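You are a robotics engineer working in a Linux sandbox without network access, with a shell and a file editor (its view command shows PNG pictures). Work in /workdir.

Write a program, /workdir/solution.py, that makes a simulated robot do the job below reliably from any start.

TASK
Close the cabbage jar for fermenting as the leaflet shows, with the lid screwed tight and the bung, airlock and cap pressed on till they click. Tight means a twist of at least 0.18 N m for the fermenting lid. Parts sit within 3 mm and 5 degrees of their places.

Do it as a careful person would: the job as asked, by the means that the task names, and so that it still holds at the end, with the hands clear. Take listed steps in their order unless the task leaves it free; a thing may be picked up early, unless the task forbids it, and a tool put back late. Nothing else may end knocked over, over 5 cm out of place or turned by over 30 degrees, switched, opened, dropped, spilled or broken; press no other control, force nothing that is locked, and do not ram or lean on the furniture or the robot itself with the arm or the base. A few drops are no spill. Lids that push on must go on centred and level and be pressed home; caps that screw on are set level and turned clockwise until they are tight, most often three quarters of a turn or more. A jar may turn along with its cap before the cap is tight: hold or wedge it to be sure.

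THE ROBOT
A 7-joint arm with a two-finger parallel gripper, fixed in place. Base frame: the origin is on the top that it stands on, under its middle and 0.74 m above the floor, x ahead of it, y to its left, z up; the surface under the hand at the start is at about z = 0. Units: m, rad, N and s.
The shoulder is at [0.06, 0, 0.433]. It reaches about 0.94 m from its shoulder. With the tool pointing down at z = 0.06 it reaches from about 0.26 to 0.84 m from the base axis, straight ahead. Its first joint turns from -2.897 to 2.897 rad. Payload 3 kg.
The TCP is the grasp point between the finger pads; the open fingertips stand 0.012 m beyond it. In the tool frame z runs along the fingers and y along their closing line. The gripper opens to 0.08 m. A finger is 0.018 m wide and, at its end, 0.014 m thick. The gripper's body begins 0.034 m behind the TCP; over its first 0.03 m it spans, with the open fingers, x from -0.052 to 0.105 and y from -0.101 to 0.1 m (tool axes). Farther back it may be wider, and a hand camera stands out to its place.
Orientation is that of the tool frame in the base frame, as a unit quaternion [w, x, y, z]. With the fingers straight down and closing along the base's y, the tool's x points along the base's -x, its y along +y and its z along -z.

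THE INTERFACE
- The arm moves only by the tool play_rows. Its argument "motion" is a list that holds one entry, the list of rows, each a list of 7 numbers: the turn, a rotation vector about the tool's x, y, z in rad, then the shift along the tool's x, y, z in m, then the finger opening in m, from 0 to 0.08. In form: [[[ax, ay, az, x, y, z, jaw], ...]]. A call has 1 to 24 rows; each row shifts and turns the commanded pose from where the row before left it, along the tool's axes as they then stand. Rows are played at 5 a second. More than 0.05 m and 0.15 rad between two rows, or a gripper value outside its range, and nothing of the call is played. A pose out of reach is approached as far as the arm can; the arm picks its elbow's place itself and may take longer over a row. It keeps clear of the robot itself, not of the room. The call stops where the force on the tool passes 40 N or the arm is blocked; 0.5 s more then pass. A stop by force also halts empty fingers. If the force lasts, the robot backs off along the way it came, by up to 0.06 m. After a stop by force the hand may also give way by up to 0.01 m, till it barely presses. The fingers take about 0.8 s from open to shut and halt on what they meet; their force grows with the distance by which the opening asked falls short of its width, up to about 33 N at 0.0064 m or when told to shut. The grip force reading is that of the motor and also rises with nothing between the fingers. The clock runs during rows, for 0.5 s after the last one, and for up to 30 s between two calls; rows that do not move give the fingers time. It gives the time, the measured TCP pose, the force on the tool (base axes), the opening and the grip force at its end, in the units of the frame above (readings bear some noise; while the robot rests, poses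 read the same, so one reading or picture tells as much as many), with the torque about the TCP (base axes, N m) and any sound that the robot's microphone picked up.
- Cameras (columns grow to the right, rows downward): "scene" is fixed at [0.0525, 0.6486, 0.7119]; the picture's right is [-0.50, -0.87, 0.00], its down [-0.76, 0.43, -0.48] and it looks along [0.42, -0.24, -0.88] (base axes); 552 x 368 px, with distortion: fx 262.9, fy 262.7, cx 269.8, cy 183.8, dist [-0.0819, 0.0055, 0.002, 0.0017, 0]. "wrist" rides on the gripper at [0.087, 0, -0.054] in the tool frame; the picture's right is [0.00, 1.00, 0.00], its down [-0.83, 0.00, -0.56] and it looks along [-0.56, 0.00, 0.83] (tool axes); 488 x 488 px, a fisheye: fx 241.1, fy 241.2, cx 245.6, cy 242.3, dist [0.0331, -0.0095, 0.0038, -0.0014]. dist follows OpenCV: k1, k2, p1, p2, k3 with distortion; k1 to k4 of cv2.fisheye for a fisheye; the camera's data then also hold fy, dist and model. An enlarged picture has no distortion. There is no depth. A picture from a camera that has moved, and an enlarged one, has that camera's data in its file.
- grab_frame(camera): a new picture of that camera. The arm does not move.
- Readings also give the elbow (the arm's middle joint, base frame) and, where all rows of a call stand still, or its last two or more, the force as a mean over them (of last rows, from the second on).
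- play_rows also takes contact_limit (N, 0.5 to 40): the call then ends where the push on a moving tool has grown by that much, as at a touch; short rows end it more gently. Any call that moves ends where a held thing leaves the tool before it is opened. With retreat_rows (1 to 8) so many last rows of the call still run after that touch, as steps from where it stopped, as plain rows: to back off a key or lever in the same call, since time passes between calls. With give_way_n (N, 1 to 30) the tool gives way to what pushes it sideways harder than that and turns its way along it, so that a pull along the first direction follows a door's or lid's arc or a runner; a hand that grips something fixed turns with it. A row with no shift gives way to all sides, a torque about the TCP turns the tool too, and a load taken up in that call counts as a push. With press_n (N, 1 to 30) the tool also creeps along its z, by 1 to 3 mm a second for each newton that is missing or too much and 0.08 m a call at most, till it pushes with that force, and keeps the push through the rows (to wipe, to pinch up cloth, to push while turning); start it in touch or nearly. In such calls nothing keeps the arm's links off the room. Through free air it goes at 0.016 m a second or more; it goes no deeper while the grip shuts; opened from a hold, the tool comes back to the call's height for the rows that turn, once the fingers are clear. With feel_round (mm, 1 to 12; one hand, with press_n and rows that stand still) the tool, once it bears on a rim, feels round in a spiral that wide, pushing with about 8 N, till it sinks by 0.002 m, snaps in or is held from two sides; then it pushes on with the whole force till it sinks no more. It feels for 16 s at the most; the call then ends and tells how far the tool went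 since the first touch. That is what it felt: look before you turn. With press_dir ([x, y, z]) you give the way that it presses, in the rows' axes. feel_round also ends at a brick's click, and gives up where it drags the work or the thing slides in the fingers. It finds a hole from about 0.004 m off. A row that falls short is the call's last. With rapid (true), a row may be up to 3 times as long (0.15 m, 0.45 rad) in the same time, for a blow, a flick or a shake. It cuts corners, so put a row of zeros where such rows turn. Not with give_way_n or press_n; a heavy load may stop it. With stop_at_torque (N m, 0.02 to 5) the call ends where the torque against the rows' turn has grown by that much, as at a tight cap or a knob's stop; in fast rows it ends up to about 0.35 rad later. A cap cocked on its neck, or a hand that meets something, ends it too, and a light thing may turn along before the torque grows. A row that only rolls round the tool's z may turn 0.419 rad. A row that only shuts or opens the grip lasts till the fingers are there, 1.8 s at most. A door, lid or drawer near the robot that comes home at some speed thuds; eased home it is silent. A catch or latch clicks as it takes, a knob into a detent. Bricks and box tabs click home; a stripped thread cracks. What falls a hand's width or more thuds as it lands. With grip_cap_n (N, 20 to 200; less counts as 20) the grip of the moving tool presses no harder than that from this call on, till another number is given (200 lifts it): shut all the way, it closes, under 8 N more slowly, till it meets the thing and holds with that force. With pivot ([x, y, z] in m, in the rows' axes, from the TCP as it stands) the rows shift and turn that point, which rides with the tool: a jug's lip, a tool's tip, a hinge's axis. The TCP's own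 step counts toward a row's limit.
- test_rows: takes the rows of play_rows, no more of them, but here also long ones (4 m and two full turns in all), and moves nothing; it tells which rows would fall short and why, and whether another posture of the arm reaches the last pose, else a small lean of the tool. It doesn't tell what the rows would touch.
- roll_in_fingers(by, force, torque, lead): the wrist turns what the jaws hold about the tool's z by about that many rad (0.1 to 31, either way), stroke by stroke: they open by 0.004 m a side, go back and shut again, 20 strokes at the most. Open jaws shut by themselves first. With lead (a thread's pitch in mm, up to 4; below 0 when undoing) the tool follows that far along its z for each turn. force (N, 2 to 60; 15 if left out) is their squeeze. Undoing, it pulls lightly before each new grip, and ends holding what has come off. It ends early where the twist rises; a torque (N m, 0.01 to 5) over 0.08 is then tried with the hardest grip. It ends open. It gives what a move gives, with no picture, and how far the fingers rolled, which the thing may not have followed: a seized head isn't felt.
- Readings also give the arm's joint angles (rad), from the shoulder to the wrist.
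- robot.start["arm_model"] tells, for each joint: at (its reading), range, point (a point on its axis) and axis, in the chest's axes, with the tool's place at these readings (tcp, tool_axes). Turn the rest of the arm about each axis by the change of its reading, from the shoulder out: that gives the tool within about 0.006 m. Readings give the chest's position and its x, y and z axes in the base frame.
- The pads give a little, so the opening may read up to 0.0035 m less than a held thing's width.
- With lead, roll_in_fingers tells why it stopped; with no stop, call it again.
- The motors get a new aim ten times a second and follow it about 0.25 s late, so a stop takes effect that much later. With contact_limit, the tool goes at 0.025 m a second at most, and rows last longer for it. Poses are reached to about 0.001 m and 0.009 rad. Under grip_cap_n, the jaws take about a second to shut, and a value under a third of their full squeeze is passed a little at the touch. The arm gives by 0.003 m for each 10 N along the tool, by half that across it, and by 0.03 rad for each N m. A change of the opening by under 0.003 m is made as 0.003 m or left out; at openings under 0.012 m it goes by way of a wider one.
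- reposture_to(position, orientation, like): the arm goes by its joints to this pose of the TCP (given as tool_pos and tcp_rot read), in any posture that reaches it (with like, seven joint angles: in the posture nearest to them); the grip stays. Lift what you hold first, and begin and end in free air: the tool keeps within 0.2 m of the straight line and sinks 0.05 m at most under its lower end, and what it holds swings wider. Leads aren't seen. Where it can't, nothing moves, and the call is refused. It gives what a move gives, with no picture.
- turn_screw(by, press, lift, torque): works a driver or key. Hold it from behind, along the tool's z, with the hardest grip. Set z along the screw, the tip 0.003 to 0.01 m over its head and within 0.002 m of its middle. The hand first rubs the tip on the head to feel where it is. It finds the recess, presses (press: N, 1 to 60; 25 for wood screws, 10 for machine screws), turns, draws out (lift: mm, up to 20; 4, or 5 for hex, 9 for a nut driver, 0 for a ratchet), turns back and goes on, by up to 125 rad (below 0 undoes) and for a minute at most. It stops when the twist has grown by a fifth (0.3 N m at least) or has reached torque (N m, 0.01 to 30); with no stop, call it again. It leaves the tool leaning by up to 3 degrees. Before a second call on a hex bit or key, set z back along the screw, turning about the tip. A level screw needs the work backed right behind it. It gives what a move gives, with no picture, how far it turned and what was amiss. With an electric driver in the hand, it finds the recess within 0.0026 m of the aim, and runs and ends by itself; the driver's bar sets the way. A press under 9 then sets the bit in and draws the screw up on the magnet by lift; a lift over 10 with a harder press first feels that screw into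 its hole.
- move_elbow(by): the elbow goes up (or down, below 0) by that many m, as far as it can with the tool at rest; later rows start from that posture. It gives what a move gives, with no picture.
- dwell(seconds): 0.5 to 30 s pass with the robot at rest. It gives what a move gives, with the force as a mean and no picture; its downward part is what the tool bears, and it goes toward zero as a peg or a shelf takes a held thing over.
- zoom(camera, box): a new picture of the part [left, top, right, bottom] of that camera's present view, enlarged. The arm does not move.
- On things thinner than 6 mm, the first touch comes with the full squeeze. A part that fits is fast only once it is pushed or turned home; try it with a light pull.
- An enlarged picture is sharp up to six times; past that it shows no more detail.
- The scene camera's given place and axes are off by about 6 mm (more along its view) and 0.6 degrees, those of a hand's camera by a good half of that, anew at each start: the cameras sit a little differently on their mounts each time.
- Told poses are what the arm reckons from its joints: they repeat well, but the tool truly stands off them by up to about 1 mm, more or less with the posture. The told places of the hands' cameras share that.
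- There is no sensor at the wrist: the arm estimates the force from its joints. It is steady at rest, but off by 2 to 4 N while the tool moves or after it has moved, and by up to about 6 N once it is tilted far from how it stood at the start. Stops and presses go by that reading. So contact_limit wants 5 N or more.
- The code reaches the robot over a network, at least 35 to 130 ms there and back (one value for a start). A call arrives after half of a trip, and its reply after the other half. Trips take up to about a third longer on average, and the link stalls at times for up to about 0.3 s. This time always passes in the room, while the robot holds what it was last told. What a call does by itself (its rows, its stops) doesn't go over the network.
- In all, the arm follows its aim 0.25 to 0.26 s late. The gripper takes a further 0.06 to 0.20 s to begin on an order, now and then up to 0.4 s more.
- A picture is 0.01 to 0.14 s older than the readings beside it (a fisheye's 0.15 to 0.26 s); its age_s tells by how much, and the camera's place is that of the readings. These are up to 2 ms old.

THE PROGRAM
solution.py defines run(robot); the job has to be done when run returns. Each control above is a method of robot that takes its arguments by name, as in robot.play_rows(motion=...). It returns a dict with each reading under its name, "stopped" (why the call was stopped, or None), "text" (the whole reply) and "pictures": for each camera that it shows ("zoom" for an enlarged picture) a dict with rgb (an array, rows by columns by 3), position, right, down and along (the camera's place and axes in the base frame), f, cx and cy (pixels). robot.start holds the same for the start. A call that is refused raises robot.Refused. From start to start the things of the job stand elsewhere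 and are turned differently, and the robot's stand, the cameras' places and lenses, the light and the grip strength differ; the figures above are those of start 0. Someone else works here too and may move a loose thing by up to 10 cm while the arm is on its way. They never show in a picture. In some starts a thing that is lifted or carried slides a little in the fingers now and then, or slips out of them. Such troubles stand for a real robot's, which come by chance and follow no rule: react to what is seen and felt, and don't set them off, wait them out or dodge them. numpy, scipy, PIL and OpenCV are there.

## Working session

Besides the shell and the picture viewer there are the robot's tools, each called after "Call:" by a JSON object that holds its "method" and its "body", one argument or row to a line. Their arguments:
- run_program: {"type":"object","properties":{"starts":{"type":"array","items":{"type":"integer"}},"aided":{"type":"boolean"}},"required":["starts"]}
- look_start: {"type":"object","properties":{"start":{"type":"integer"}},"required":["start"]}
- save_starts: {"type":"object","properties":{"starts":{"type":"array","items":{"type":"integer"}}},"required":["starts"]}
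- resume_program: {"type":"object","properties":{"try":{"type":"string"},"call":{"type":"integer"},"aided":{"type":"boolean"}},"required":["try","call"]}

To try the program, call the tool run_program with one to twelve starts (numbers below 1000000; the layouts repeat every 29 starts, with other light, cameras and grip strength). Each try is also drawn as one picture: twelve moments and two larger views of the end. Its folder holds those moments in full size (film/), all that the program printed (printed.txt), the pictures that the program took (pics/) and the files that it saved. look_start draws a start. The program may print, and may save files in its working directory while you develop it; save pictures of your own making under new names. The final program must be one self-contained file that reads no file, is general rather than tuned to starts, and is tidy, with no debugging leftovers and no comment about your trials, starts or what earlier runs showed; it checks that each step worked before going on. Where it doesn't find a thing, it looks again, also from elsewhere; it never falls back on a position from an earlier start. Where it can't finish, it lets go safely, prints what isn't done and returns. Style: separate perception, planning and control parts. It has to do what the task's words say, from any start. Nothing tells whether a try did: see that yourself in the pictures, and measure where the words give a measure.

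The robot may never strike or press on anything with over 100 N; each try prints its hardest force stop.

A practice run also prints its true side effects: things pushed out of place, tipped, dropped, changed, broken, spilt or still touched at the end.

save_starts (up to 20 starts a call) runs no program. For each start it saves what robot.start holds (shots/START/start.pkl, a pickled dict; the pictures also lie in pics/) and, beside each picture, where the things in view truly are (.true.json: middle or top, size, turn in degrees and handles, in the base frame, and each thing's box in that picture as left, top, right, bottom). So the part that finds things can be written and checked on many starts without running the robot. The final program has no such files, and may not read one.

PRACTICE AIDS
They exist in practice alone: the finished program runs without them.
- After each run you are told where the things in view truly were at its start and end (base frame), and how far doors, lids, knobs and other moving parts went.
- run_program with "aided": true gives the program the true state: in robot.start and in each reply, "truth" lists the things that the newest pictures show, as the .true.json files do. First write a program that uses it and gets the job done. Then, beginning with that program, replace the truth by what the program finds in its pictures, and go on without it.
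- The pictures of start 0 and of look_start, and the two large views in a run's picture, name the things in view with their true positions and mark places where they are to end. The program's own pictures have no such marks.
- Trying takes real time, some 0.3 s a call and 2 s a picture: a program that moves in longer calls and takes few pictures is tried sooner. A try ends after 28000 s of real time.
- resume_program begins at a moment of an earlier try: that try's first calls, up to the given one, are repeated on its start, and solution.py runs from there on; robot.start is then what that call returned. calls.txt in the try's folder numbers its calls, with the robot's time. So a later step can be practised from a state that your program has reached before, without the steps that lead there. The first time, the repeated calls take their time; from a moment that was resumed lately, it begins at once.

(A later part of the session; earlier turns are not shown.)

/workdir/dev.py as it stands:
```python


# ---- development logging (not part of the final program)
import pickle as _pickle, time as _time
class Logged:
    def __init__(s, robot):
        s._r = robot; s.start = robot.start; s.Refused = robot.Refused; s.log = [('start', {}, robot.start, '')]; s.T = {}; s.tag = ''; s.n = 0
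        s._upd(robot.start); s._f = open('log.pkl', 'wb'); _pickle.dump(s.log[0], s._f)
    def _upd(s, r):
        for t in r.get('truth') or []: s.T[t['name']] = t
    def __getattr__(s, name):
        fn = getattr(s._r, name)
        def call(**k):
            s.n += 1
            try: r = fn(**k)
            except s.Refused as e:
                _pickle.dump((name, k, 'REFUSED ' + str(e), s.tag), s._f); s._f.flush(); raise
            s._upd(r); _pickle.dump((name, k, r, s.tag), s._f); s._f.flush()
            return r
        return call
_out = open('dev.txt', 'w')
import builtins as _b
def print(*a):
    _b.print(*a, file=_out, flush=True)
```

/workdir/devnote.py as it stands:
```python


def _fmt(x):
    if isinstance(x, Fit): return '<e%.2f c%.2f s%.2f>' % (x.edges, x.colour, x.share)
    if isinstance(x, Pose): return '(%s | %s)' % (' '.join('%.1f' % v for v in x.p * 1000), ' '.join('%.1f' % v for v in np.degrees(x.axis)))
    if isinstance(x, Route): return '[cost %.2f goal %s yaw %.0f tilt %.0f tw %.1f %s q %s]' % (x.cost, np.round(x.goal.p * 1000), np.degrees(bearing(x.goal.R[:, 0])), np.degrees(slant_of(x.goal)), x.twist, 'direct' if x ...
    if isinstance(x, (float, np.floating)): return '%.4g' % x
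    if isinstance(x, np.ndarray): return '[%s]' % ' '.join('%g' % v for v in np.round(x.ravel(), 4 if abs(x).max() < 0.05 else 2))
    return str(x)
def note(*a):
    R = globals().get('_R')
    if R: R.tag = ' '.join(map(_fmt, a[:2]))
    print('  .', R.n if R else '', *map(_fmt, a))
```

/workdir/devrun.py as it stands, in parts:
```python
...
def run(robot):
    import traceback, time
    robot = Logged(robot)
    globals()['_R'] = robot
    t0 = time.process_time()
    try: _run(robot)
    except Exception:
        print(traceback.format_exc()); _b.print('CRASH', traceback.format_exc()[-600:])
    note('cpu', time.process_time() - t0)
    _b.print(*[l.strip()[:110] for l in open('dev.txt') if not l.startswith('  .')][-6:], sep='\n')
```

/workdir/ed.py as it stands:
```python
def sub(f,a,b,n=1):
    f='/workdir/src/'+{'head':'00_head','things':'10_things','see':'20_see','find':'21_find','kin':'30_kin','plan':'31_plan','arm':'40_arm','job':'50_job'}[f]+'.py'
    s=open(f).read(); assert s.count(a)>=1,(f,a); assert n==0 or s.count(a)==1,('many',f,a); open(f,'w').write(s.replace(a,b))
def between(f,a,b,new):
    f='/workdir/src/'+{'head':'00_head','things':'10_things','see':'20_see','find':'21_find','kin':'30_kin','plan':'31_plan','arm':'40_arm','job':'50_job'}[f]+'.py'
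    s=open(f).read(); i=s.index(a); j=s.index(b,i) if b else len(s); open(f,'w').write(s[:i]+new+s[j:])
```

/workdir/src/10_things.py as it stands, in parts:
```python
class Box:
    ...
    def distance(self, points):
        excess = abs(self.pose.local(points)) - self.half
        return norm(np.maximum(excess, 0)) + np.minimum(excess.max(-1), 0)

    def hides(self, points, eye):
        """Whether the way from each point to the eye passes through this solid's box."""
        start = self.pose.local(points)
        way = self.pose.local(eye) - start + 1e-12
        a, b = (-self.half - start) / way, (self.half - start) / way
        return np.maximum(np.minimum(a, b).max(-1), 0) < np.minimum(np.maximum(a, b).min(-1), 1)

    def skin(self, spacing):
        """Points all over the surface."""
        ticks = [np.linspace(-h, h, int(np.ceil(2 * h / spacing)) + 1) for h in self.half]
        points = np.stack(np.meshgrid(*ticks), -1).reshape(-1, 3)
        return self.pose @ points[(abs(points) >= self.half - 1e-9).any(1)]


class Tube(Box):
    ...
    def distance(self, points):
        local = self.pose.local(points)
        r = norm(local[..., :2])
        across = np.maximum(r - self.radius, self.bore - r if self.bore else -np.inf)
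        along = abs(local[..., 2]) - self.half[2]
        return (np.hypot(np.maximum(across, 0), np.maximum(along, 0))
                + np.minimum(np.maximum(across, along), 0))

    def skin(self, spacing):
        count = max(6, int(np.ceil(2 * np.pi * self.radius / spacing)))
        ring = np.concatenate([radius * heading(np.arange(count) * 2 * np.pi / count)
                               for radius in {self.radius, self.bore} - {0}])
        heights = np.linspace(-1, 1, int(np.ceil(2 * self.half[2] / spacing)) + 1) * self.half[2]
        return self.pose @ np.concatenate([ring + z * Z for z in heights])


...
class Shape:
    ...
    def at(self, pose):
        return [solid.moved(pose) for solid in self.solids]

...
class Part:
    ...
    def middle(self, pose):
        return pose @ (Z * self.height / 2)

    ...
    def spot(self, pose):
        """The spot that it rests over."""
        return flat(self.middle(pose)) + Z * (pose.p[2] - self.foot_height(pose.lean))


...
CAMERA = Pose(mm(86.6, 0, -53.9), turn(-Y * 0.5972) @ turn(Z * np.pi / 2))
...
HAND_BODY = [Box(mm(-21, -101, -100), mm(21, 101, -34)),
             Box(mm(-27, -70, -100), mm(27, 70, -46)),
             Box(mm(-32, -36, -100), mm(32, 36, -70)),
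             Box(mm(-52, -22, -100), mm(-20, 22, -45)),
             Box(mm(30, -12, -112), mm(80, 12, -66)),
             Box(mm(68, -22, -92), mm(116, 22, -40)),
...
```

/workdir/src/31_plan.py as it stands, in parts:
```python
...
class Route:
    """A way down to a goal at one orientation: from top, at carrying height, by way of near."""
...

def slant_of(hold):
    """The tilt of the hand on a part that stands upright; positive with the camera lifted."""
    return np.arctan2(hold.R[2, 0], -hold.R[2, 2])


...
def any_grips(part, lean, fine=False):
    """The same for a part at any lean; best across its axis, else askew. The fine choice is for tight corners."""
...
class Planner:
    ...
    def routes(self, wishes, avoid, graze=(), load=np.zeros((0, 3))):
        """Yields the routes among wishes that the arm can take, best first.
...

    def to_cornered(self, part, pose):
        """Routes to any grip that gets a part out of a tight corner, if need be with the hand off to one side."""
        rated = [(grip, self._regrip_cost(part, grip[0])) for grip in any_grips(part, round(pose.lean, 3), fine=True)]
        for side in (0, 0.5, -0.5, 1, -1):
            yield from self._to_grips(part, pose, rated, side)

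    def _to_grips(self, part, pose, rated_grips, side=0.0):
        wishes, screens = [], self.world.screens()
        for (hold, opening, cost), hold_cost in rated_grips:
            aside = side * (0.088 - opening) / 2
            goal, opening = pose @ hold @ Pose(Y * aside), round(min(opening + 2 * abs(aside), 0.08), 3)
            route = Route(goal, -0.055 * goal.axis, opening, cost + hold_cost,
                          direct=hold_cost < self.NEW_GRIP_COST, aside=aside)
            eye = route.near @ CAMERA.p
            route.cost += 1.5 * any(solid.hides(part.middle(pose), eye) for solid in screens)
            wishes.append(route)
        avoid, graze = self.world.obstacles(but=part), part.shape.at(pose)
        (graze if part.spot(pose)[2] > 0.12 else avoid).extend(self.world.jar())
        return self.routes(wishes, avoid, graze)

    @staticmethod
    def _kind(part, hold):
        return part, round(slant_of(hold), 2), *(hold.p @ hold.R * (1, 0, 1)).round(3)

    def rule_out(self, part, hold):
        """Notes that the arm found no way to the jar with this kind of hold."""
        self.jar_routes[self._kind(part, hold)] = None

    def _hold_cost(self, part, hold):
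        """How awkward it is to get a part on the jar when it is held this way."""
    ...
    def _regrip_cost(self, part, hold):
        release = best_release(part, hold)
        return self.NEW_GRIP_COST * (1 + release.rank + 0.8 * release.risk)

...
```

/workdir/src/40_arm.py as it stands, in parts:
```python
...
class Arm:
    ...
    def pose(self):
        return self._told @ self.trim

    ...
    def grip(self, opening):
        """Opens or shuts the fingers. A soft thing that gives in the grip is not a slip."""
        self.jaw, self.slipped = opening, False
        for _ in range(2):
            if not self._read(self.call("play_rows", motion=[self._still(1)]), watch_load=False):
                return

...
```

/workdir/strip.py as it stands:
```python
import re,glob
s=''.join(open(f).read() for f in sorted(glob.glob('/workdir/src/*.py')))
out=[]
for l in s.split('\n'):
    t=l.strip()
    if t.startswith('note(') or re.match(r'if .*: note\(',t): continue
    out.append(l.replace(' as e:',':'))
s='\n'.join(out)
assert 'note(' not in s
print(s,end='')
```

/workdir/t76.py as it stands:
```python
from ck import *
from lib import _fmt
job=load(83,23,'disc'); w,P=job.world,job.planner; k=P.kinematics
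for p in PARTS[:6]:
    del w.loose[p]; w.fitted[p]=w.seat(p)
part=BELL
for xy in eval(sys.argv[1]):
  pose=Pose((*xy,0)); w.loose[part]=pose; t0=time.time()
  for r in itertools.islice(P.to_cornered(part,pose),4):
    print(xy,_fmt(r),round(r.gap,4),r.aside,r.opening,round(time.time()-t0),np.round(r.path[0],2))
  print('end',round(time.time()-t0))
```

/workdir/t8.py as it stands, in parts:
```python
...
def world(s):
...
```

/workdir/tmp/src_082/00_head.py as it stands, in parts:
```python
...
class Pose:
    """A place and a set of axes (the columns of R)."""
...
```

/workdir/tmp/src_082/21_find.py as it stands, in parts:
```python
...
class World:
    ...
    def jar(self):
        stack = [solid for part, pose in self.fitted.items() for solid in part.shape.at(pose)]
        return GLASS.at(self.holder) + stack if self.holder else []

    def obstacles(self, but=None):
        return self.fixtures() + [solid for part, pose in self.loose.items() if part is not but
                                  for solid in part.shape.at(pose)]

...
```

```bash
cd /workdir; cat > e8b.py <<'EOF'
from ed import *
between('plan','    def to_cornered(self, part, pose):','    @staticmethod\n    def _kind','''    def to_cornered(self, part, pose):
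        """Routes to any grip that gets a part out of a tight corner, if need be with the hand off to one side."""
        rated = [(grip, self._regrip_cost(part, grip[0])) for grip in any_grips(part, round(pose.lean, 3), fine=True)]
        yield from self._to_grips(part, pose, rated, sides=(0, 0.5, -0.5, 1, -1))

    def _to_grips(self, part, pose, rated_grips, sides=(0,)):
        avoid, graze, wishes = self.world.obstacles(but=part), part.shape.at(pose), []
        (graze if part.spot(pose)[2] > 0.12 else avoid).extend(self.world.jar())
        for ((hold, opening, cost), hold_cost), side in itertools.product(rated_grips, sides):
            aside = side * (0.088 - opening) / 2
            goal, opening = pose @ hold @ Pose(Y * aside), round(min(opening + 2 * abs(aside), 0.08), 3)
            wishes.append(Route(goal, -0.055 * goal.axis, opening, cost + hold_cost + 50 * abs(aside),
                                direct=hold_cost < self.NEW_GRIP_COST, aside=aside))
        wishes, screens = sieve(wishes, avoid), self.world.screens()
        for route in wishes:
            route.cost += 1.5 * any(solid.hides(part.middle(pose), route.near @ CAMERA.p) for solid in screens)
        return self.routes(wishes, avoid, graze)

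''')
sub('plan','''def slant_of(hold):''','''def sieve(routes, solids, most=4000):
    """Drops the routes at whose goal the hand plainly lies in a solid, and thins out the rest if they are many."""
    places = np.reshape([route.goal.p for route in routes], (-1, 3))
    axes = np.reshape([route.goal.R for route in routes], (-1, 3, 3))
    alive = np.arange(len(routes))
    for point in np.concatenate([solid.skin(0.035) for solid in HAND_BODY]):
        alive = alive[distance(solids, places[alive] + axes[alive] @ point) > 0]
    return [routes[i] for i in alive[::1 + len(alive) // most]]


def slant_of(hold):''')
EOF
python e8b.py; sed -i "s/note('cpu', time.process_time() - t0)/import resource; note('cpu', time.process_time() - t0, 'MB', resource.getrusage(resource.RUSAGE_SELF).ru_maxrss \/\/ 1024)/" devrun.py dev.py devnote.py; grep -n "ru_maxrss" dev*.py | cut -c1-60;  python t76.py "[(0.132,-0.148),(0.1335,-0.1465)]" & /usr/bin/env time -v python t76.py "[(0.1309,-0.1463),(0.13,-0.15)]" 2>&1 | grep -v "^\s" ; wait
```

```text
devrun.py:33:    import resource; note('cpu', time.process_t
env: ‘time’: No such file or directory
(0.132, -0.148) [cost 7.61 goal [ 107. -152.   24.] yaw -90 tilt -29 tw 0.0 REGRIP q [-2.  -0.6  0.6  2.7  0.3  1.5 -3.3]] 0.0029 0.024999999999999998 0.08 8 [-1.6   0.67  0.08  2.89 -0.32  0.08 -2.77]
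(0.132, -0.148) [cost 7.69 goal [ 107. -152.   24.] yaw -90 tilt -29 tw 0.0 REGRIP q [-2.  -0.6  0.6  2.7  0.3  1.5 -3.3]] 0.0029 0.024999999999999998 0.08 8 [-1.6   0.67  0.08  2.89 -0.32  0.08 -2.77]
(0.132, -0.148) [cost 7.74 goal [ 107. -152.   24.] yaw -90 tilt -29 tw 0.0 REGRIP q [-2.2 -0.4  0.5  2.6  0.1  1.4 -3.4]] 0.0029 0.024999999999999998 0.08 9 [-1.6   0.67  0.08  2.89 -0.32  0.08 -2.77]
(0.132, -0.148) [cost 7.82 goal [ 107. -152.   24.] yaw -90 tilt -29 tw 0.0 REGRIP q [-2.2 -0.4  0.5  2.6  0.1  1.4 -3.4]] 0.0029 0.024999999999999998 0.08 9 [-1.6   0.67  0.08  2.89 -0.32  0.08 -2.77]
end 9
(0.1335, -0.1465) [cost 7.95 goal [ 109. -146.   34.] yaw 90 tilt 46 tw 0.0 REGRIP q [-2.1 -0.5  0.7  2.7  0.3  1.7 -0.2]] 0.0035 -0.024999999999999998 0.08 6 [-1.87  0.7   0.28  2.74 -0.35  0.56  0.37]
(0.1335, -0.1465) [cost 8.80 goal [ 108. -148.   34.] yaw 85 tilt 46 tw 0.0 REGRIP q [-2.1 -0.5  0.6  2.7  0.3  1.7 -0.1]] 0.0045 -0.024999999999999998 0.08 6 [-1.9   0.7   0.28  2.75 -0.28  0.54  0.35]
(0.1335, -0.1465) [cost 9.00 goal [ 109. -150.   34.] yaw 90 tilt 46 tw 0.0 REGRIP q [-2.1 -0.5  0.7  2.7  0.3  1.7 -0.2]] 0.0035 -0.024999999999999998 0.08 6 [-1.88  0.71  0.29  2.73 -0.36  0.57  0.38]
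end 6
```

```bash
cd /workdir && ls && ls runs | tail -5 && wc -l src/*.py && cat build.sh
```

```text
__pycache__
body.py
build.sh
ck.py
collect.py
colstat.py
data.py
dev.py
dev.txt
devnote.py
devrun.py
dv.py
e1.py
e2.py
e3.py
e4.py
e5.py
e5b.py
e6.py
e6b.py
e7.py
e7b.py
e8.py
e8b.py
ed.py
ev.py
kin0.py
lg.py
lib0.py
meas.py
meas2.py
meas3.py
mkmeta.py
n.sh
part.sh
pics
prof.py
res.py
runs
sh.py
shots
show.py
solution.py
src
start0
stops.py
strip.py
t1.py
t10.py
t11.py
t12.py
t13.py
t14.py
t15.py
t16.py
t17.py
t18.py
t19.py
t2.py
t20.py
t21.py
t22.py
t23.py
t24.py
t25.py
t26.py
t27.py
t28.py
t29.py
t3.py
t30.py
t31.py
t32.py
t33.py
t34.py
t35.py
t36.py
t37.py
t38.py
t4.py
t40.py
t41.py
t42.py
t43.py
t44.py
t45.py
t46.py
t47.py
t48.py
t49.py
t5.py
t50.py
t51.py
t52.py
t53.py
t54.py
t55.py
t56.py
t57.py
t58.py
t59.py
t6.py
t60.py
t61.py
t62.py
t63.py
t64.py
t65.py
t66.py
t67.py
t68.py
t69.py
t7.py
t70.py
t71.py
t72.py
t73.py
t74.py
t75.py
t76.py
t77.py
t8.py
t9.py
tmp
tools.py
top.py
tr.py
tr2.py
tr3.py
tr4.py
x1.py
x10.py
x11.py
x12.py
x2.py
x20.py
x21.py
x3.py
x4.py
x5.py
x6.py
x7.py
x8.py
x9.py
xs.py
082_start26
082_start27
082_start28
083_start23
084_start0
   118 src/00_head.py
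   258 src/10_things.py
   331 src/20_see.py
   379 src/21_find.py
   121 src/30_kin.py
   388 src/31_plan.py
   183 src/40_arm.py
   488 src/50_job.py
  2266 total
#!/bin/bash
cd /workdir
if [ "$1" = final ]; then python strip.py > solution.py; else cat src/*.py dev.py devnote.py $1 devrun.py > solution.py; fi
python -c "import solution"
```

```bash
cd /workdir && cat src/00_head.py src/10_things.py src/31_plan.py
```

```text
"""Close the cabbage jar for fermenting, in the order of the leaflet.

Sections: shared geometry, perception, planning, control, and the job itself.
Lengths are in metres unless they pass through mm(); poses are in the base frame.
"""
import bisect
import copy
import functools
import itertools
import re
from dataclasses import dataclass, replace

import cv2
import numpy as np
from scipy import ndimage
from scipy.optimize import least_squares
from scipy.spatial.transform import Rotation

# ======================================================================================
# Shared geometry
# ======================================================================================

X, Y, Z = np.eye(3)


class Trouble(Exception):
    """A step did not work out; the message says what was seen or felt."""


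class NoWay(Trouble):
    """No route was found that the arm can take, or the robot refused a call."""


def mm(*values):
    return np.squeeze(np.array(values, float)) / 1000.0


def norm(v):
    return np.linalg.norm(v, axis=-1)


def unit(v):
    return v / np.maximum(norm(v), 1e-12)[..., None]


def flat(v):
    return np.asarray(v, float) * (1, 1, 0)


def heading(angle):
    return np.stack([np.cos(angle), np.sin(angle), np.zeros_like(angle, float)], -1)


def bearing(v):
    return np.arctan2(v[..., 1], v[..., 0])


def wrap(angle):
    return (angle + np.pi) % (2 * np.pi) - np.pi


def turn(vector):
    return Rotation.from_rotvec(vector).as_matrix()


def turn_vector(matrix):
    return Rotation.from_matrix(matrix).as_rotvec()


def hand_down(yaw, tilt=0.0):
    """Tool axes with the camera side towards yaw; a positive tilt lifts the camera."""
    x = heading(yaw)
    return np.stack([x, np.cross(-Z, x), -Z], 1) @ turn(Y * tilt)


class Pose:
    """A place and a set of axes (the columns of R)."""

    def __init__(self, p=(0, 0, 0), R=None):
        self.p = np.array(p, float)
        self.R = np.eye(3) if R is None else np.array(R, float)

    def __matmul__(self, other):
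        if isinstance(other, Pose):
            return Pose(self.p + self.R @ other.p, self.R @ other.R)
        return np.asarray(other) @ self.R.T + self.p

    def __add__(self, shift):
        return Pose(self.p + shift, self.R)

    @property
    def axis(self):
        return self.R[:, 2]

    @property
    def lean(self):
        return np.arccos(np.clip(self.R[2, 2], -1, 1))

    def inverse(self):
        return Pose(-self.p @ self.R, self.R.T)

    def local(self, points):
        return (points - self.p) @ self.R

    def at_height(self, z):
        return Pose((self.p[0], self.p[1], z), self.R)

    def turned(self, vector, about=None):
        """This pose after a turn (base axes) about a point, by default its own place."""
        about = self.p if about is None else about
        return Pose(about + turn(vector) @ (self.p - about), turn(vector) @ self.R)

    def towards(self, other, share):
        return Pose(self.p + share * (other.p - self.p),
                    self.R @ turn(share * turn_vector(self.R.T @ other.R)))

    def gap(self, other):
        return norm(other.p - self.p), norm(turn_vector(self.R.T @ other.R))


class Box:
    def __init__(self, low, high, pose=None):
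        low, high = np.array(low, float), np.array(high, float)
        self.half = (high - low) / 2
        self.pose = (pose or Pose()) @ Pose((high + low) / 2)

    def moved(self, pose):
        return Box(-self.half, self.half, pose @ self.pose)

    def distance(self, points):
        excess = abs(self.pose.local(points)) - self.half
        return norm(np.maximum(excess, 0)) + np.minimum(excess.max(-1), 0)

    def hides(self, points, eye):
        """Whether the way from each point to the eye passes through this solid's box."""
        start = self.pose.local(points)
        way = self.pose.local(eye) - start + 1e-12
        a, b = (-self.half - start) / way, (self.half - start) / way
        return np.maximum(np.minimum(a, b).max(-1), 0) < np.minimum(np.maximum(a, b).min(-1), 1)

    def skin(self, spacing):
        """Points all over the surface."""
        ticks = [np.linspace(-h, h, int(np.ceil(2 * h / spacing)) + 1) for h in self.half]
        points = np.stack(np.meshgrid(*ticks), -1).reshape(-1, 3)
        return self.pose @ points[(abs(points) >= self.half - 1e-9).any(1)]


class Tube(Box):
    """A cylinder along z, solid or with a bore."""

    def __init__(self, bottom, top, radius, bore=0.0, pose=None):
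        super().__init__((-radius, -radius, bottom), (radius, radius, top), pose)
        self.radius, self.bore = radius, bore

    def moved(self, pose):
        return Tube(-self.half[2], self.half[2], self.radius, self.bore, pose @ self.pose)

    def distance(self, points):
        local = self.pose.local(points)
        r = norm(local[..., :2])
        across = np.maximum(r - self.radius, self.bore - r if self.bore else -np.inf)
        along = abs(local[..., 2]) - self.half[2]
        return (np.hypot(np.maximum(across, 0), np.maximum(along, 0))
                + np.minimum(np.maximum(across, along), 0))

    def skin(self, spacing):
        count = max(6, int(np.ceil(2 * np.pi * self.radius / spacing)))
        ring = np.concatenate([radius * heading(np.arange(count) * 2 * np.pi / count)
                               for radius in {self.radius, self.bore} - {0}])
        heights = np.linspace(-1, 1, int(np.ceil(2 * self.half[2] / spacing)) + 1) * self.half[2]
        return self.pose @ np.concatenate([ring + z * Z for z in heights])


def distance(solids, points):
    nearest = np.full(np.shape(points)[:-1], np.inf)
    for solid in solids:
        nearest = np.minimum(nearest, solid.distance(points))
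    return nearest


def circle(radius, z, centre=(0, 0)):
    """Points and tangents of a level circle, given in mm."""
    angles = np.linspace(0, 2 * np.pi, int(np.clip(2.5 * radius, 24, 72)), endpoint=False)
    return mm(*centre, z) + mm(radius) * heading(angles), heading(angles + np.pi / 2)


def segment(start, end, count):
    """Points and tangents along a straight edge, given in mm; its very ends are left out."""
    start, end = mm(start, end)
    points = start + np.linspace(0.08, 0.92, count)[:, None] * (end - start)
    return points, np.tile(unit(end - start), (count, 1))


def polygon(*corners, count):
    return [segment(a, b, count) for a, b in zip(corners, corners[1:] + corners[:1])]


def rectangle(half_x, half_y, z, x=0.0, count=16):
    return polygon(*[(x + i * half_x, j * half_y, z)
                     for i, j in ((1, 1), (-1, 1), (-1, -1), (1, -1))], count=count)


@dataclass(eq=False)
class Shape:
    """A rigid thing: its solids, the lines that show on it, and its colour.

    The colour is a range for log(R/G), log(B/G) and log(G), each less the table top's value.
    """
    solids: list
    lines: list
    colour: tuple = None

    def at(self, pose):
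        return [solid.moved(pose) for solid in self.solids]

    @property
    def size(self):
        return max(norm(points).max() for points, _ in self.lines)

    def narrowed(self, scale):
        """This round shape with all its radii scaled."""
        return Shape([Tube(-s.half[2], s.half[2], scale * s.radius, scale * s.bore, s.pose) for s in self.solids],
                     [(points * (scale, scale, 1), tangents) for points, tangents in self.lines], self.colour)


def turned_shape(sections, rims, colour):
    """A round thing from sections (bottom, top, radius, bore) and rims (radius, z), in mm."""
    return Shape([Tube(*mm(*section)) for section in sections],
                 [circle(*rim) for rim in rims], colour)


WOOD = ((-0.10, 0.10), (-0.20, 0.16), (-1.0, 0.7))
KRAUT = ((-0.42, -0.15), (-0.15, 0.22), (-0.4, 0.8))
SHADOW = ((-0.3, 0.5), (-0.4, 0.6), (-4.0, -0.85))

HOLDER = Shape(
    [Box(mm(-70, -70, 0), mm(70, 70, 30))],
    rectangle(70.2, 70.2, 30.3)
    + [circle(5.4, 31.5, centre) for centre in itertools.product((-59.4, 59.4), repeat=2)],
    ((-0.12, 0.35), (0.05, 0.5), (-2.2, -0.45)))
GLASS = Shape([Box(mm(-47, -47, 10), mm(47, 47, 118)), Tube(*mm(118, 148, 43, 36.5))], [])
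NECK = turned_shape([(140, 148, 39.6, 36.7)], [(39.6, 148), (36.7, 148)], None)
BLOCK = Shape(
    [Box(mm(-65, -30, 0), mm(65, 30, 22))],
    rectangle(65, 30, 22) + rectangle(7.5, 7.5, 22, -35, 5) + rectangle(5, 5, 22, 35, 5))
LEAFLET = Shape(
    [Box(mm(-210, 0, 0), mm(210, 2, 282), Pose(R=turn(Z * side)) @ Pose(mm(0, -96.5, 0), turn(-X * 0.349)))
     for side in (0, np.pi)],
    polygon((-210, -96.5, 0), (210, -96.5, 0), (210, 0, 265), (-210, 0, 265), count=24),
    ((-0.30, -0.10), (0.18, 0.48), (-0.9, 0.7)))
WALL = Shape([Box((0, -2, 0), (0.5, 2, 2))], [])
BOWL = turned_shape([(0, 40, 90), (40, 85, 115), (85, 126, 133)], [(129, 125)],
                    ((-0.30, -0.14), (0.24, 0.50), (-1.4, 1.0)))
CABBAGE = turned_shape([(0, 137, 80)], [(74, 68)], ((-0.47, -0.30), (-0.18, 0.16), (-0.4, 0.8)))


@dataclass(eq=False)
class Part:
    """A part of the kit. Its frame sits in the middle of its foot, z along its axis."""
    name: str
    shape: Shape
    seat: float            # height of its foot in the closed jar
    mouth: float           # height of its foot where it first meets what it goes on
    grip: float            # how far above its foot the TCP takes it
    floor: float           # the fingertips stay higher above its foot than this
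    width: float           # what the fingers close on
    squeeze: float         # opening asked for while it is held
    offset: float = 0.0    # from its axis to the place where it is gripped
    play: float = 0.003    # before it is made fast, it may stand this high above its seat
    slack: float = 0.002   # and this far off its axis
    drop: float = 0.0      # it is let go this far above its seat
    ease: float = 0.012    # and the fingers then open by this much
    base: "Part" = None    # the part that it is centred on, if that is not the jar itself
    slant: float = 0.0     # the hand's best tilt while it puts the part on
    twist: tuple = (0.0,)  # how far clockwise the hand should be free to turn it there, best first
    rests: tuple = ((0.0, 0.2),)  # leans at which it rests on the table, best first, each with
    #                               how far from that lean it may be let go

    @property
    def radius(self):
        return max(solid.radius for solid in self.shape.solids)

    @property
    def height(self):
        return max(solid.pose.p[2] + solid.half[2] for solid in self.shape.solids)

    def middle(self, pose):
        return pose @ (Z * self.height / 2)

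    def foot_height(self, lean):
        """How high its foot is when it touches the table at this lean."""
        return np.max([solid.radius * np.sin(lean) - (solid.pose.p[2] + end * solid.half[2]) * np.cos(lean)
                       for solid in self.shape.solids for end in (-1, 1)], 0)

    def resting(self, spot, lean, yaw=0.0):
        """Its pose with its middle over a spot on a level top, leaning towards yaw."""
        axes = turn(Z * yaw) @ turn(Y * lean)
        return Pose(spot - flat(axes[:, 2]) * self.height / 2 + Z * self.foot_height(lean), axes)

    def spot(self, pose):
        """The spot that it rests over."""
        return flat(self.middle(pose)) + Z * (pose.p[2] - self.foot_height(pose.lean))


ON_SIDE, ON_HEAD = np.pi / 2, np.pi

DISC = Part("follower disc", turned_shape(
    [(0, 4, 34), (4, 47, 6), (47, 49, 4)], [(34, 0), (34, 4), (4, 49)],
    ((-0.29, -0.13), (0.24, 0.48), (-0.3, 0.9))),
    *mm(95, 148, 41, 28, 12, 0), ease=0.009, rests=((0.0, 1.0), (2.149, 0.3)))
WEIGHT = Part("weight", turned_shape(
    [(0, 20, 32, 7), (20, 40, 14, 7)], [(32, 0), (32, 20), (14, 40), (7, 40)],
    ((-0.72, -0.28), (0.46, 0.80), (-1.3, 0.3))),
    *mm(99, 148, 42, 29, 28, 0), slack=0.0017, drop=0.001, ease=0.004,
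    rests=((0.0, 0.5), (ON_SIDE, 0.2), (2.304, 0.2), (ON_HEAD, 0.2)))
SEAL = Part("rim seal", turned_shape(
    [(0, 11, 43, 34)], [(43, 0), (43, 11), (34, 0), (34, 11), (36.3, 0), (41.2, 0)],
    ((0.25, 1.4), (-0.35, 0.35), (-1.8, 0.3))),
    *mm(140, 148, 16, 3, 9, 0, 38.5), rests=((0.0, 0.8), (ON_SIDE, 0.1), (ON_HEAD, 0.2)))
LID = Part("lid", turned_shape(
    [(0, 24.1, 47.5), (24.1, 40.8, 21.8, 7.9), (40.8, 42, 21, 9.3)],
    [(47.5, 0), (47.5, 24.1), (7.9, 40.8)],
    ((-1.0, -0.42), (-0.05, 0.40), (-1.5, 0.3))),
    *mm(130, 151, 40.5, 27, 44, 0), play=0.0105, twist=tuple(np.radians((300, 210, 150, 90, 60))))
BUNG = Part("bung", turned_shape(
    [(0, 0.6, 6.4), (0.6, 9.5, 7.4), (9.5, 20, 12.5, 4.7), (20, 21.2, 12.5, 6)],
    [(7, 0.6), (12.5, 9.5), (12.5, 21.2), (4.7, 20)],
    ((-0.45, 0.02), (0.08, 0.75), (-4.0, -0.7))),
    *mm(162.6, 172, 25, 12, 25, 21.5), base=LID, twist=(-1.8, -0.9),
    rests=((0.0, 0.3), (1.065, 0.25), (ON_SIDE, 0.3), (ON_HEAD, 0.2)))
AIRLOCK = Part("airlock", turned_shape(
    [(0, 17, 4.25), (17, 20, 8), (20, 23, 11), (23, 26, 14), (26, 79, 17)],
    [(3.3, 0), (8, 17), (17, 26), (17.1, 51), (17.1, 52.1), (17, 79), (14.8, 79)],
    ((-0.48, -0.22), (0.30, 0.62), (-0.35, 0.9))),
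    *mm(167, 184, 59, 30, 34, 28), base=BUNG, slant=-0.8, rests=((ON_SIDE, 0.2), (ON_HEAD, 0.2)))
BELL = Part("bell", turned_shape(
    [(0, 30.7, 11.5)], [(10.3, 0), (11.5, 0), (11.5, 28.4), (11.1, 30.7)],
    ((-0.08, 0.4), (-3.5, -0.25), (-1.5, 0.8))),
    *mm(202, 246, 34, 20, 23, 17), slack=0.003, drop=0.024, base=AIRLOCK,
    rests=((0.0, 0.35), (ON_SIDE, 0.5), (ON_HEAD, 0.2)))
CAP = Part("cap", turned_shape(
    [(0, 14.7, 20)], [(18.5, 0), (20, 0), (20, 11.5), (19.6, 14.7)],
    ((-1.3, -0.38), (0.74, 1.5), (-1.5, 0.4))),
    *mm(235, 246, 15, 2, 40, 33), base=AIRLOCK, rests=((0.0, 0.8), (ON_SIDE, 0.2), (ON_HEAD, 0.2)))
PARTS = (DISC, WEIGHT, SEAL, LID, BUNG, AIRLOCK, BELL, CAP)
SNAP_FITS = (BUNG, AIRLOCK, CAP)
THREAD_PITCH = 0.0045

PEDESTAL = [Box(mm(-95, -90, 100), mm(130, 90, 240)), Tube(*mm(100, 480, 75), pose=Pose(mm(60, 0, 0)))]
STAND = PEDESTAL + [Box(mm(-195, -125, 75), mm(143, 220, 100)), Tube(*mm(100, 900, 30), pose=Pose(mm(-150, 170, 0)))]
WRIST = 0.21  # behind the TCP
CAMERA = Pose(mm(86.6, 0, -53.9), turn(-Y * 0.5972) @ turn(Z * np.pi / 2))
OPEN_PADS = Shape(
    [Box(mm(-8.2, y, -5.9), mm(9.3, y + 9.2, 9)) for y in (40, -49.2)],
    [segment(np.multiply(a, (1, side, 1)), np.multiply(b, (1, side, 1)), 8) for side in (1, -1)
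     for a, b in (((9.3, 42, 9), (9.3, 47.5, 9)), ((9.3, 49.2, 8), (9.3, 49.2, -5)),
                  ((9.3, 42, -5.9), (9.3, 47.5, -5.9)), ((-8.2, 41.5, -5.9), (-8.2, 47.5, -5.9)),
                  ((7, 48, -5.9), (-8, 48, -5.9)))],
    ((-0.5, 0.3), (-0.4, 0.7), (-4.0, -0.6)))
HAND_SCREEN = [Box(mm(-32, -101, -100), mm(32, 101, -34))]  # what blocks the hand camera's view, with a margin
HAND_BODY = [Box(mm(-21, -101, -100), mm(21, 101, -34)),
             Box(mm(-27, -70, -100), mm(27, 70, -46)),
             Box(mm(-32, -36, -100), mm(32, 36, -70)),
             Box(mm(-52, -22, -100), mm(-20, 22, -45)),
             Box(mm(30, -12, -112), mm(80, 12, -66)),
< truncated lines 366-527 >
...ly the leaflet and the jar stand higher
    LEAST_GAP = 0.002
    SHOULDER_ROOM = 0.285  # the wrist stays this far from the shoulder
    NEW_GRIP_COST = 2.5
    ARM_SHAPES = ((0, 0), (0.7, 0), (-0.7, 0), (0, 2.4), (0, -2.4))  # swivel of the elbow, flip of the wrist

    def __init__(self, kinematics, world):
        self.kinematics, self.world = kinematics, world
        self.jar_routes = {}  # the best route to the jar for each kind of hold
        self.mishaps = []  # goals of routes on which something went wrong

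    def routes(self, wishes, avoid, graze=(), load=np.zeros((0, 3))):
        """Yields the routes among wishes that the arm can take, best first.

        Hand and load keep well clear of the solids in avoid; the hand may pass close to graze.
        """
        doubt, passed = self.world.table.doubt_reader(), []
        for route in wishes:
            points = route.goal @ hand_points(route.opening)
            if points[:, 2].min() < self.LEAST_GAP or clearance(points, graze) < self.LEAST_GAP / 2:
                continue
            route.gap = clearance(points, avoid)
            if route.gap >= self.LEAST_GAP:
                route.cost += 0.016 / (route.gap + 0.003) + 6 * doubt(points).mean()
                route.cost += sum(np.all(np.less(route.goal.gap(goal), (0.04, 0.6))) for goal in self.mishaps)
                passed += self._rises(route, np.r_[hand_points(route.opening), load])
        waiting = []
        for route in self._reachable(passed):
            while waiting and waiting[0].cost <= route.cost:
                yield waiting.pop(0)
            hand, gap = hand_points(route.opening), self._arm_gap(route.path, [*avoid, *graze])
            if gap > 0 and all(clearance(pose @ np.r_[hand, load], avoid) >= self.LEAST_GAP
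                               and clearance(pose @ hand, graze) >= self.LEAST_GAP / 2 for pose in route.stations()):
                route.cost += 200 * max(0, 0.01 - gap)
                route.cost += 60 * max(0, -self._arm_gap(self.kinematics.drifted(route.path), STAND))
                bisect.insort(waiting, route, key=lambda route: route.cost)
        yield from waiting

    def _rises(self, route, points):
        """The route with its ways up to carrying height, out or in to where the wrist is at ease."""
        lift = self.CARRY_HEIGHT - (route.near @ points)[:, 2].min()
        if lift <= 0:
            return [replace(route, rise=np.zeros(3))]
        wrist = flat(route.near.p - WRIST * route.near.axis - self.kinematics.foot)
        shift = np.clip(norm(wrist), 0.345, 0.74) - norm(wrist)
        ways = [(1, 0)] + [(1.8, 0), (2.2, 0.8), (2.2, -0.8)] * bool(shift > 0.03)
        return [replace(route, cost=route.cost + 0.2 * (stretch - 1),
                        rise=Z * lift + stretch * shift * heading(bearing(wrist) + swing)) for stretch, swing in ways]

    def _reachable(self, routes):
        """The routes that some posture can follow all the way, best first."""
        if not routes:
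            return []
        swivels, flips = np.repeat(self.ARM_SHAPES, len(routes), 0).T
        stations = [route.stations() for route in routes] * len(self.ARM_SHAPES)
        places = np.array([[pose.p for pose in poses] for poses in stations])
        axes = np.array([[pose.R for pose in poses] for poses in stations])
        postures = np.zeros((*places.shape[:2], 7))
        alive = np.arange(len(places))
        q = self.kinematics.seeds(places[:, 0], axes[:, 0], swivels, flips)
        for k in range(places.shape[1]):
            solved, reached = self.kinematics.solve(places[alive, k], axes[alive, k], q, 25 if k else 40)
            reached &= (abs(solved - q).max(1) < 0.8) | (k == 0)
            alive, q = alive[reached], solved[reached]
            postures[alive, k] = q
        found = []
        for i in alive:
            route, path = routes[i % len(routes)], self.kinematics.facing_forward(postures[i])
            slack = self.kinematics.slack(path).min()
            if slack > 0.03:
                cost = route.cost + 0.06 / min(slack, 0.5) + 0.4 * abs(path[:, 2]).max()
                cost += 3 * self.kinematics.winds_up(path) + 2 * bool(flips[i])
                found.append(replace(route, cost=cost, path=path))
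        return sorted(found, key=lambda route: route.cost)

    def _arm_gap(self, postures, solids):
        """How far the elbow, forearm and wrist keep from some solids, the table and the shoulder."""
        joints, axes, tcp, tool = self.kinematics.chain(postures)
        elbow, wrist, flange = joints[:, 3], joints[:, 4], joints[:, 6]
        solids = [solid for solid in solids if solid not in PEDESTAL]
        balls = [(elbow + share * (wrist - elbow), 0.085) for share in (0.25, 0.5, 0.75, 1)]
        balls += [(joints[:, 2], 0.11), (elbow, 0.11)]
        balls += [(wrist + 0.085 * axes[:, 5] - back * axes[:, 4], 0.068) for back in (0, 0.1)]
        balls += [(flange - back * axes[:, 6], 0.055) for back in (0.06, 0.12)]
        gaps = [np.minimum(distance(solids, centres), centres[:, 2]).min() - radius for centres, radius in balls]
        return min(*gaps, norm(tcp - WRIST * tool[:, :, 2] - joints[:, 0]).min() - self.SHOULDER_ROOM)

    def _gaps(self, posture, points):
        """The room around some points of the tool, and that around the arm."""
        points, solids = self.kinematics.pose(posture) @ points, self.world.screens()
        room = min(clearance(points, solids), points[:, 2].min() - self.CLUTTER_HEIGHT)
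        return np.array([room, self._arm_gap(posture, solids)])

    def _passes(self, start, end, points, needed):
        """Whether the needed gaps are kept on the way from one posture to another."""
        way = np.linspace(start, end, 3 + int(abs(end - start).max() / 0.06))
        return all((self._gaps(q, points) > needed).all() for first in range(4) for q in way[first::4])

    def crossing(self, old, new, points):
        """The lowest stations of two routes between which the hand can swing over directly, counted from the top."""
        exits, entries = ([k for k in range(-5, 0) if self._gaps(route.path[k], points)[0] > 0.045]
                          for route in (old, new))
        pairs = sorted(itertools.product(exits, entries),
                       key=lambda pair: old.stations()[pair[0]].p[2] + new.stations()[pair[1]].p[2])
        return next(((i, k) for i, k in pairs if self._passes(old.path[i], new.path[k], points, (0.038, 0))), (-1, -1))

    def _ways(self, start, end):
        """Chains of postures from one to another: straight, over a higher or wider point, or with the arm unfolded."""
        yield start, end
        here, middle, there = (self.kinematics.pose(q) for q in np.linspace(start, end, 3))
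        height, outward = max(here.p[2], there.p[2]), unit(flat(middle.p - self.kinematics.foot))
        vias = [(middle.at_height(height + lift) + outward * shift, (start + end) / 2)
                for lift, shift in ((0.04, 0), (0.04, 0.1), (0.04, -0.1), (0.14, 0.05), (0.1, 0.2))]
        for pose, seed in vias + [(here.at_height(height), start)]:
            via, reached = self.kinematics.solve(pose.p, pose.R, seed)
            if reached[0]:
                yield start, via[0], end
        for swing in (0, 0.6, -0.6):
            yield start, self.kinematics.unfolded(start, swing), self.kinematics.unfolded(end, swing), end

    def transit(self, start, end, points):
        """Hops (pose, posture) from one posture to another that keep the arm and points of the tool clear."""
        gaps = np.min([(0.045, 0.01), self._gaps(start, points), self._gaps(end, points)], 0)
        needed = np.minimum(gaps, 0.7 * gaps) - (0, 0.015)
        for way in self._ways(start, end):
            legs = list(zip(way, way[1:]))
            if all(self._passes(*leg, points, needed) for leg in legs):
                hops = [q for a, b in legs for q in np.linspace(a, b, 2 + int(abs(b - a)[:6].max() / 1.1))[1:]]
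                return [(self.kinematics.pose(q), q) for q in hops]
        return None

    def _outlooks(self, wishes):
        """Routes to poses from which to take a picture, given as (pose, cost)."""
        routes = [Route(pose, np.zeros(3), 0.08, cost) for pose, cost in wishes]
        return self.routes(routes, self.world.obstacles() + self.world.jar())

    def over_table(self, azimuth, radius, inward=False):
        """Outlooks over a stretch of the table, looking away from the robot or back at it."""
        yaw, tilt = (azimuth + 0.5, -0.1) if inward else (azimuth + np.pi, 0.22)
        place = self.kinematics.foot + Z * 0.4
        return self._outlooks([(Pose(place + heading(azimuth) * (radius + shift), hand_down(yaw + swing, tilt)),
                                10 * abs(shift) + abs(swing))
                               for shift in (0, 0.08, -0.06) for swing in (0, -1.0)])

    def over_jar(self, side):
        """Outlooks that see the jar across a corner of its holder; side counts quarter turns."""
        away = flat(self.world.holder.p - self.kinematics.foot)
        corner = bearing(self.world.holder.R[:, 0]) + np.pi / 4
        corner += np.pi / 2 * np.round(wrap(bearing(-away) + 0.1 - corner) / (np.pi / 2))
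        place = self.world.holder.p + Z * (self.CARRY_HEIGHT + 0.013)
        return self._outlooks([(Pose(place + unit(away) * shift, hand_down(corner + side * np.pi / 2)), 12 * shift)
                               for shift in np.arange(0, 0.17, 0.02)])

    def to_jar(self, part, hold):
        """Routes that bring a held part to its seat."""
        seat = self.world.seat(part) + Z * part.drop
        lead = Z * (part.mouth + 0.016 - seat.p[2])
        for twist in part.twist:
            wishes = [Route(seat @ Pose(R=turn(Z * yaw)) @ hold, lead, part.width + part.ease, twist=twist)
                      for yaw in YAWS]
            yield from self.routes(wishes, self.world.obstacles(but=part), self.world.jar(), load_points(part, hold))

    def to_part(self, part, pose, regrips=np.inf):
        """Routes to grip a loose part, best those that let it go straight on the jar.
        Grips that would need more than the given number of new grips are left out."""
        grips = any_grips(part, round(pose.lean, 3)) if pose.lean > 0.3 else standing_grips(part)
        rated = [(grip, self._hold_cost(part, grip[0])) for grip in grips]
        return self._to_grips(part, pose, [entry for entry in rated if entry[1] < self.NEW_GRIP_COST * (regrips + 1)])

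    def to_cornered(self, part, pose):
        """Routes to any grip that gets a part out of a tight corner, if need be with the hand off to one side."""
        rated = [(grip, self._regrip_cost(part, grip[0])) for grip in any_grips(part, round(pose.lean, 3), fine=True)]
        yield from self._to_grips(part, pose, rated, sides=(0, 0.5, -0.5, 1, -1))

    def _to_grips(self, part, pose, rated_grips, sides=(0,)):
        avoid, graze, wishes = self.world.obstacles(but=part), part.shape.at(pose), []
        (graze if part.spot(pose)[2] > 0.12 else avoid).extend(self.world.jar())
        for ((hold, opening, cost), hold_cost), side in itertools.product(rated_grips, sides):
            aside = side * (0.088 - opening) / 2
            goal, opening = pose @ hold @ Pose(Y * aside), round(min(opening + 2 * abs(aside), 0.08), 3)
            wishes.append(Route(goal, -0.055 * goal.axis, opening, cost + hold_cost + 50 * abs(aside),
                                direct=hold_cost < self.NEW_GRIP_COST, aside=aside))
        wishes, screens = sieve(wishes, avoid), self.world.screens()
        for route in wishes:
            route.cost += 1.5 * any(solid.hides(part.middle(pose), route.near @ CAMERA.p) for solid in screens)
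        return self.routes(wishes, avoid, graze)

    @staticmethod
    def _kind(part, hold):
        return part, round(slant_of(hold), 2), *(hold.p @ hold.R * (1, 0, 1)).round(3)

    def rule_out(self, part, hold):
        """Notes that the arm found no way to the jar with this kind of hold."""
        self.jar_routes[self._kind(part, hold)] = None

    def _hold_cost(self, part, hold):
        """How awkward it is to get a part on the jar when it is held this way."""
        off_best = abs(slant_of(hold) - part.slant)
        if abs(hold.R[2, 1]) < 0.05 and off_best < (0.25 if part.slant else 0.45) and hold.p[2] > part.grip - 0.002:
            kind = self._kind(part, hold)
            if kind not in self.jar_routes:
                self.jar_routes[kind] = next(self.to_jar(part, hold), None)
            if self.jar_routes[kind]:
                return min(4 * off_best + 0.5 * self.jar_routes[kind].cost, self.NEW_GRIP_COST - 0.5)
        return self._regrip_cost(part, hold)

    def _regrip_cost(self, part, hold):
        release = best_release(part, hold)
        return self.NEW_GRIP_COST * (1 + release.rank + 0.8 * release.risk)

    def to_fitted(self, part, pose):
        """Routes to take a new grip from above on a part that stands on the jar."""
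        lead = Z * max(0.045, part.mouth + 0.016 - part.seat)
        for twist in part.twist:
            wishes = [Route(pose @ hold, lead, part.width + part.ease, 5 * cost, twist)
                      for hold, _, cost in standing_grips(part) if hold.lean > np.pi - 0.45]
            yield from self.routes(wishes, self.world.obstacles(but=part), self.world.jar())

    def to_table(self, part, hold, opening):
        """Routes that set a held part down on bare wood, as nearly upright as can be,
        at a place where it can then be gripped better."""
        release, others = best_release(part, hold), self.world.obstacles(but=part) + self.world.jar()
        spots = np.array([flat(self.world.holder.p) + reach * heading(yaw)
                          for reach in (0.17, 0.22, 0.27, 0.32) for yaw in YAWS])
        room = np.minimum(self.world.table.room(spots) + 0.03, distance(others, spots + Z * 0.02))
        costs = 8 * abs(norm(spots - self.kinematics.foot) - 0.5) - 20 * np.minimum(room, 0.14)
        for spot in spots[[i for i in np.argsort(costs) if room[i] > part.radius + 0.04][:6]]:
            goals = [Pose(spot + Z * release.height, hand_down(yaw, release.tilt)) for yaw in YAWS]
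            goals = [goal + flat(spot - part.middle(goal @ hold.inverse())) for goal in goals]
            wishes, found = [Route(goal, 0.015 * Z - 0.04 * goal.axis, opening) for goal in goals], []
            for route in self.routes(wishes, others, (), load_points(part, hold)):
                rest = settled(part, route.goal @ hold.inverse())
                if all(route.goal is not other.goal for other, _ in found):
                    found.append((route, next(self.to_part(part, rest, release.rank), None)))
                if is_round(rest.lean):
                    break
            found = [(route.cost + again.cost, route) for route, again in found if again]
            yield from (route for _, route in sorted(found, key=lambda entry: entry[0])[:3])
```

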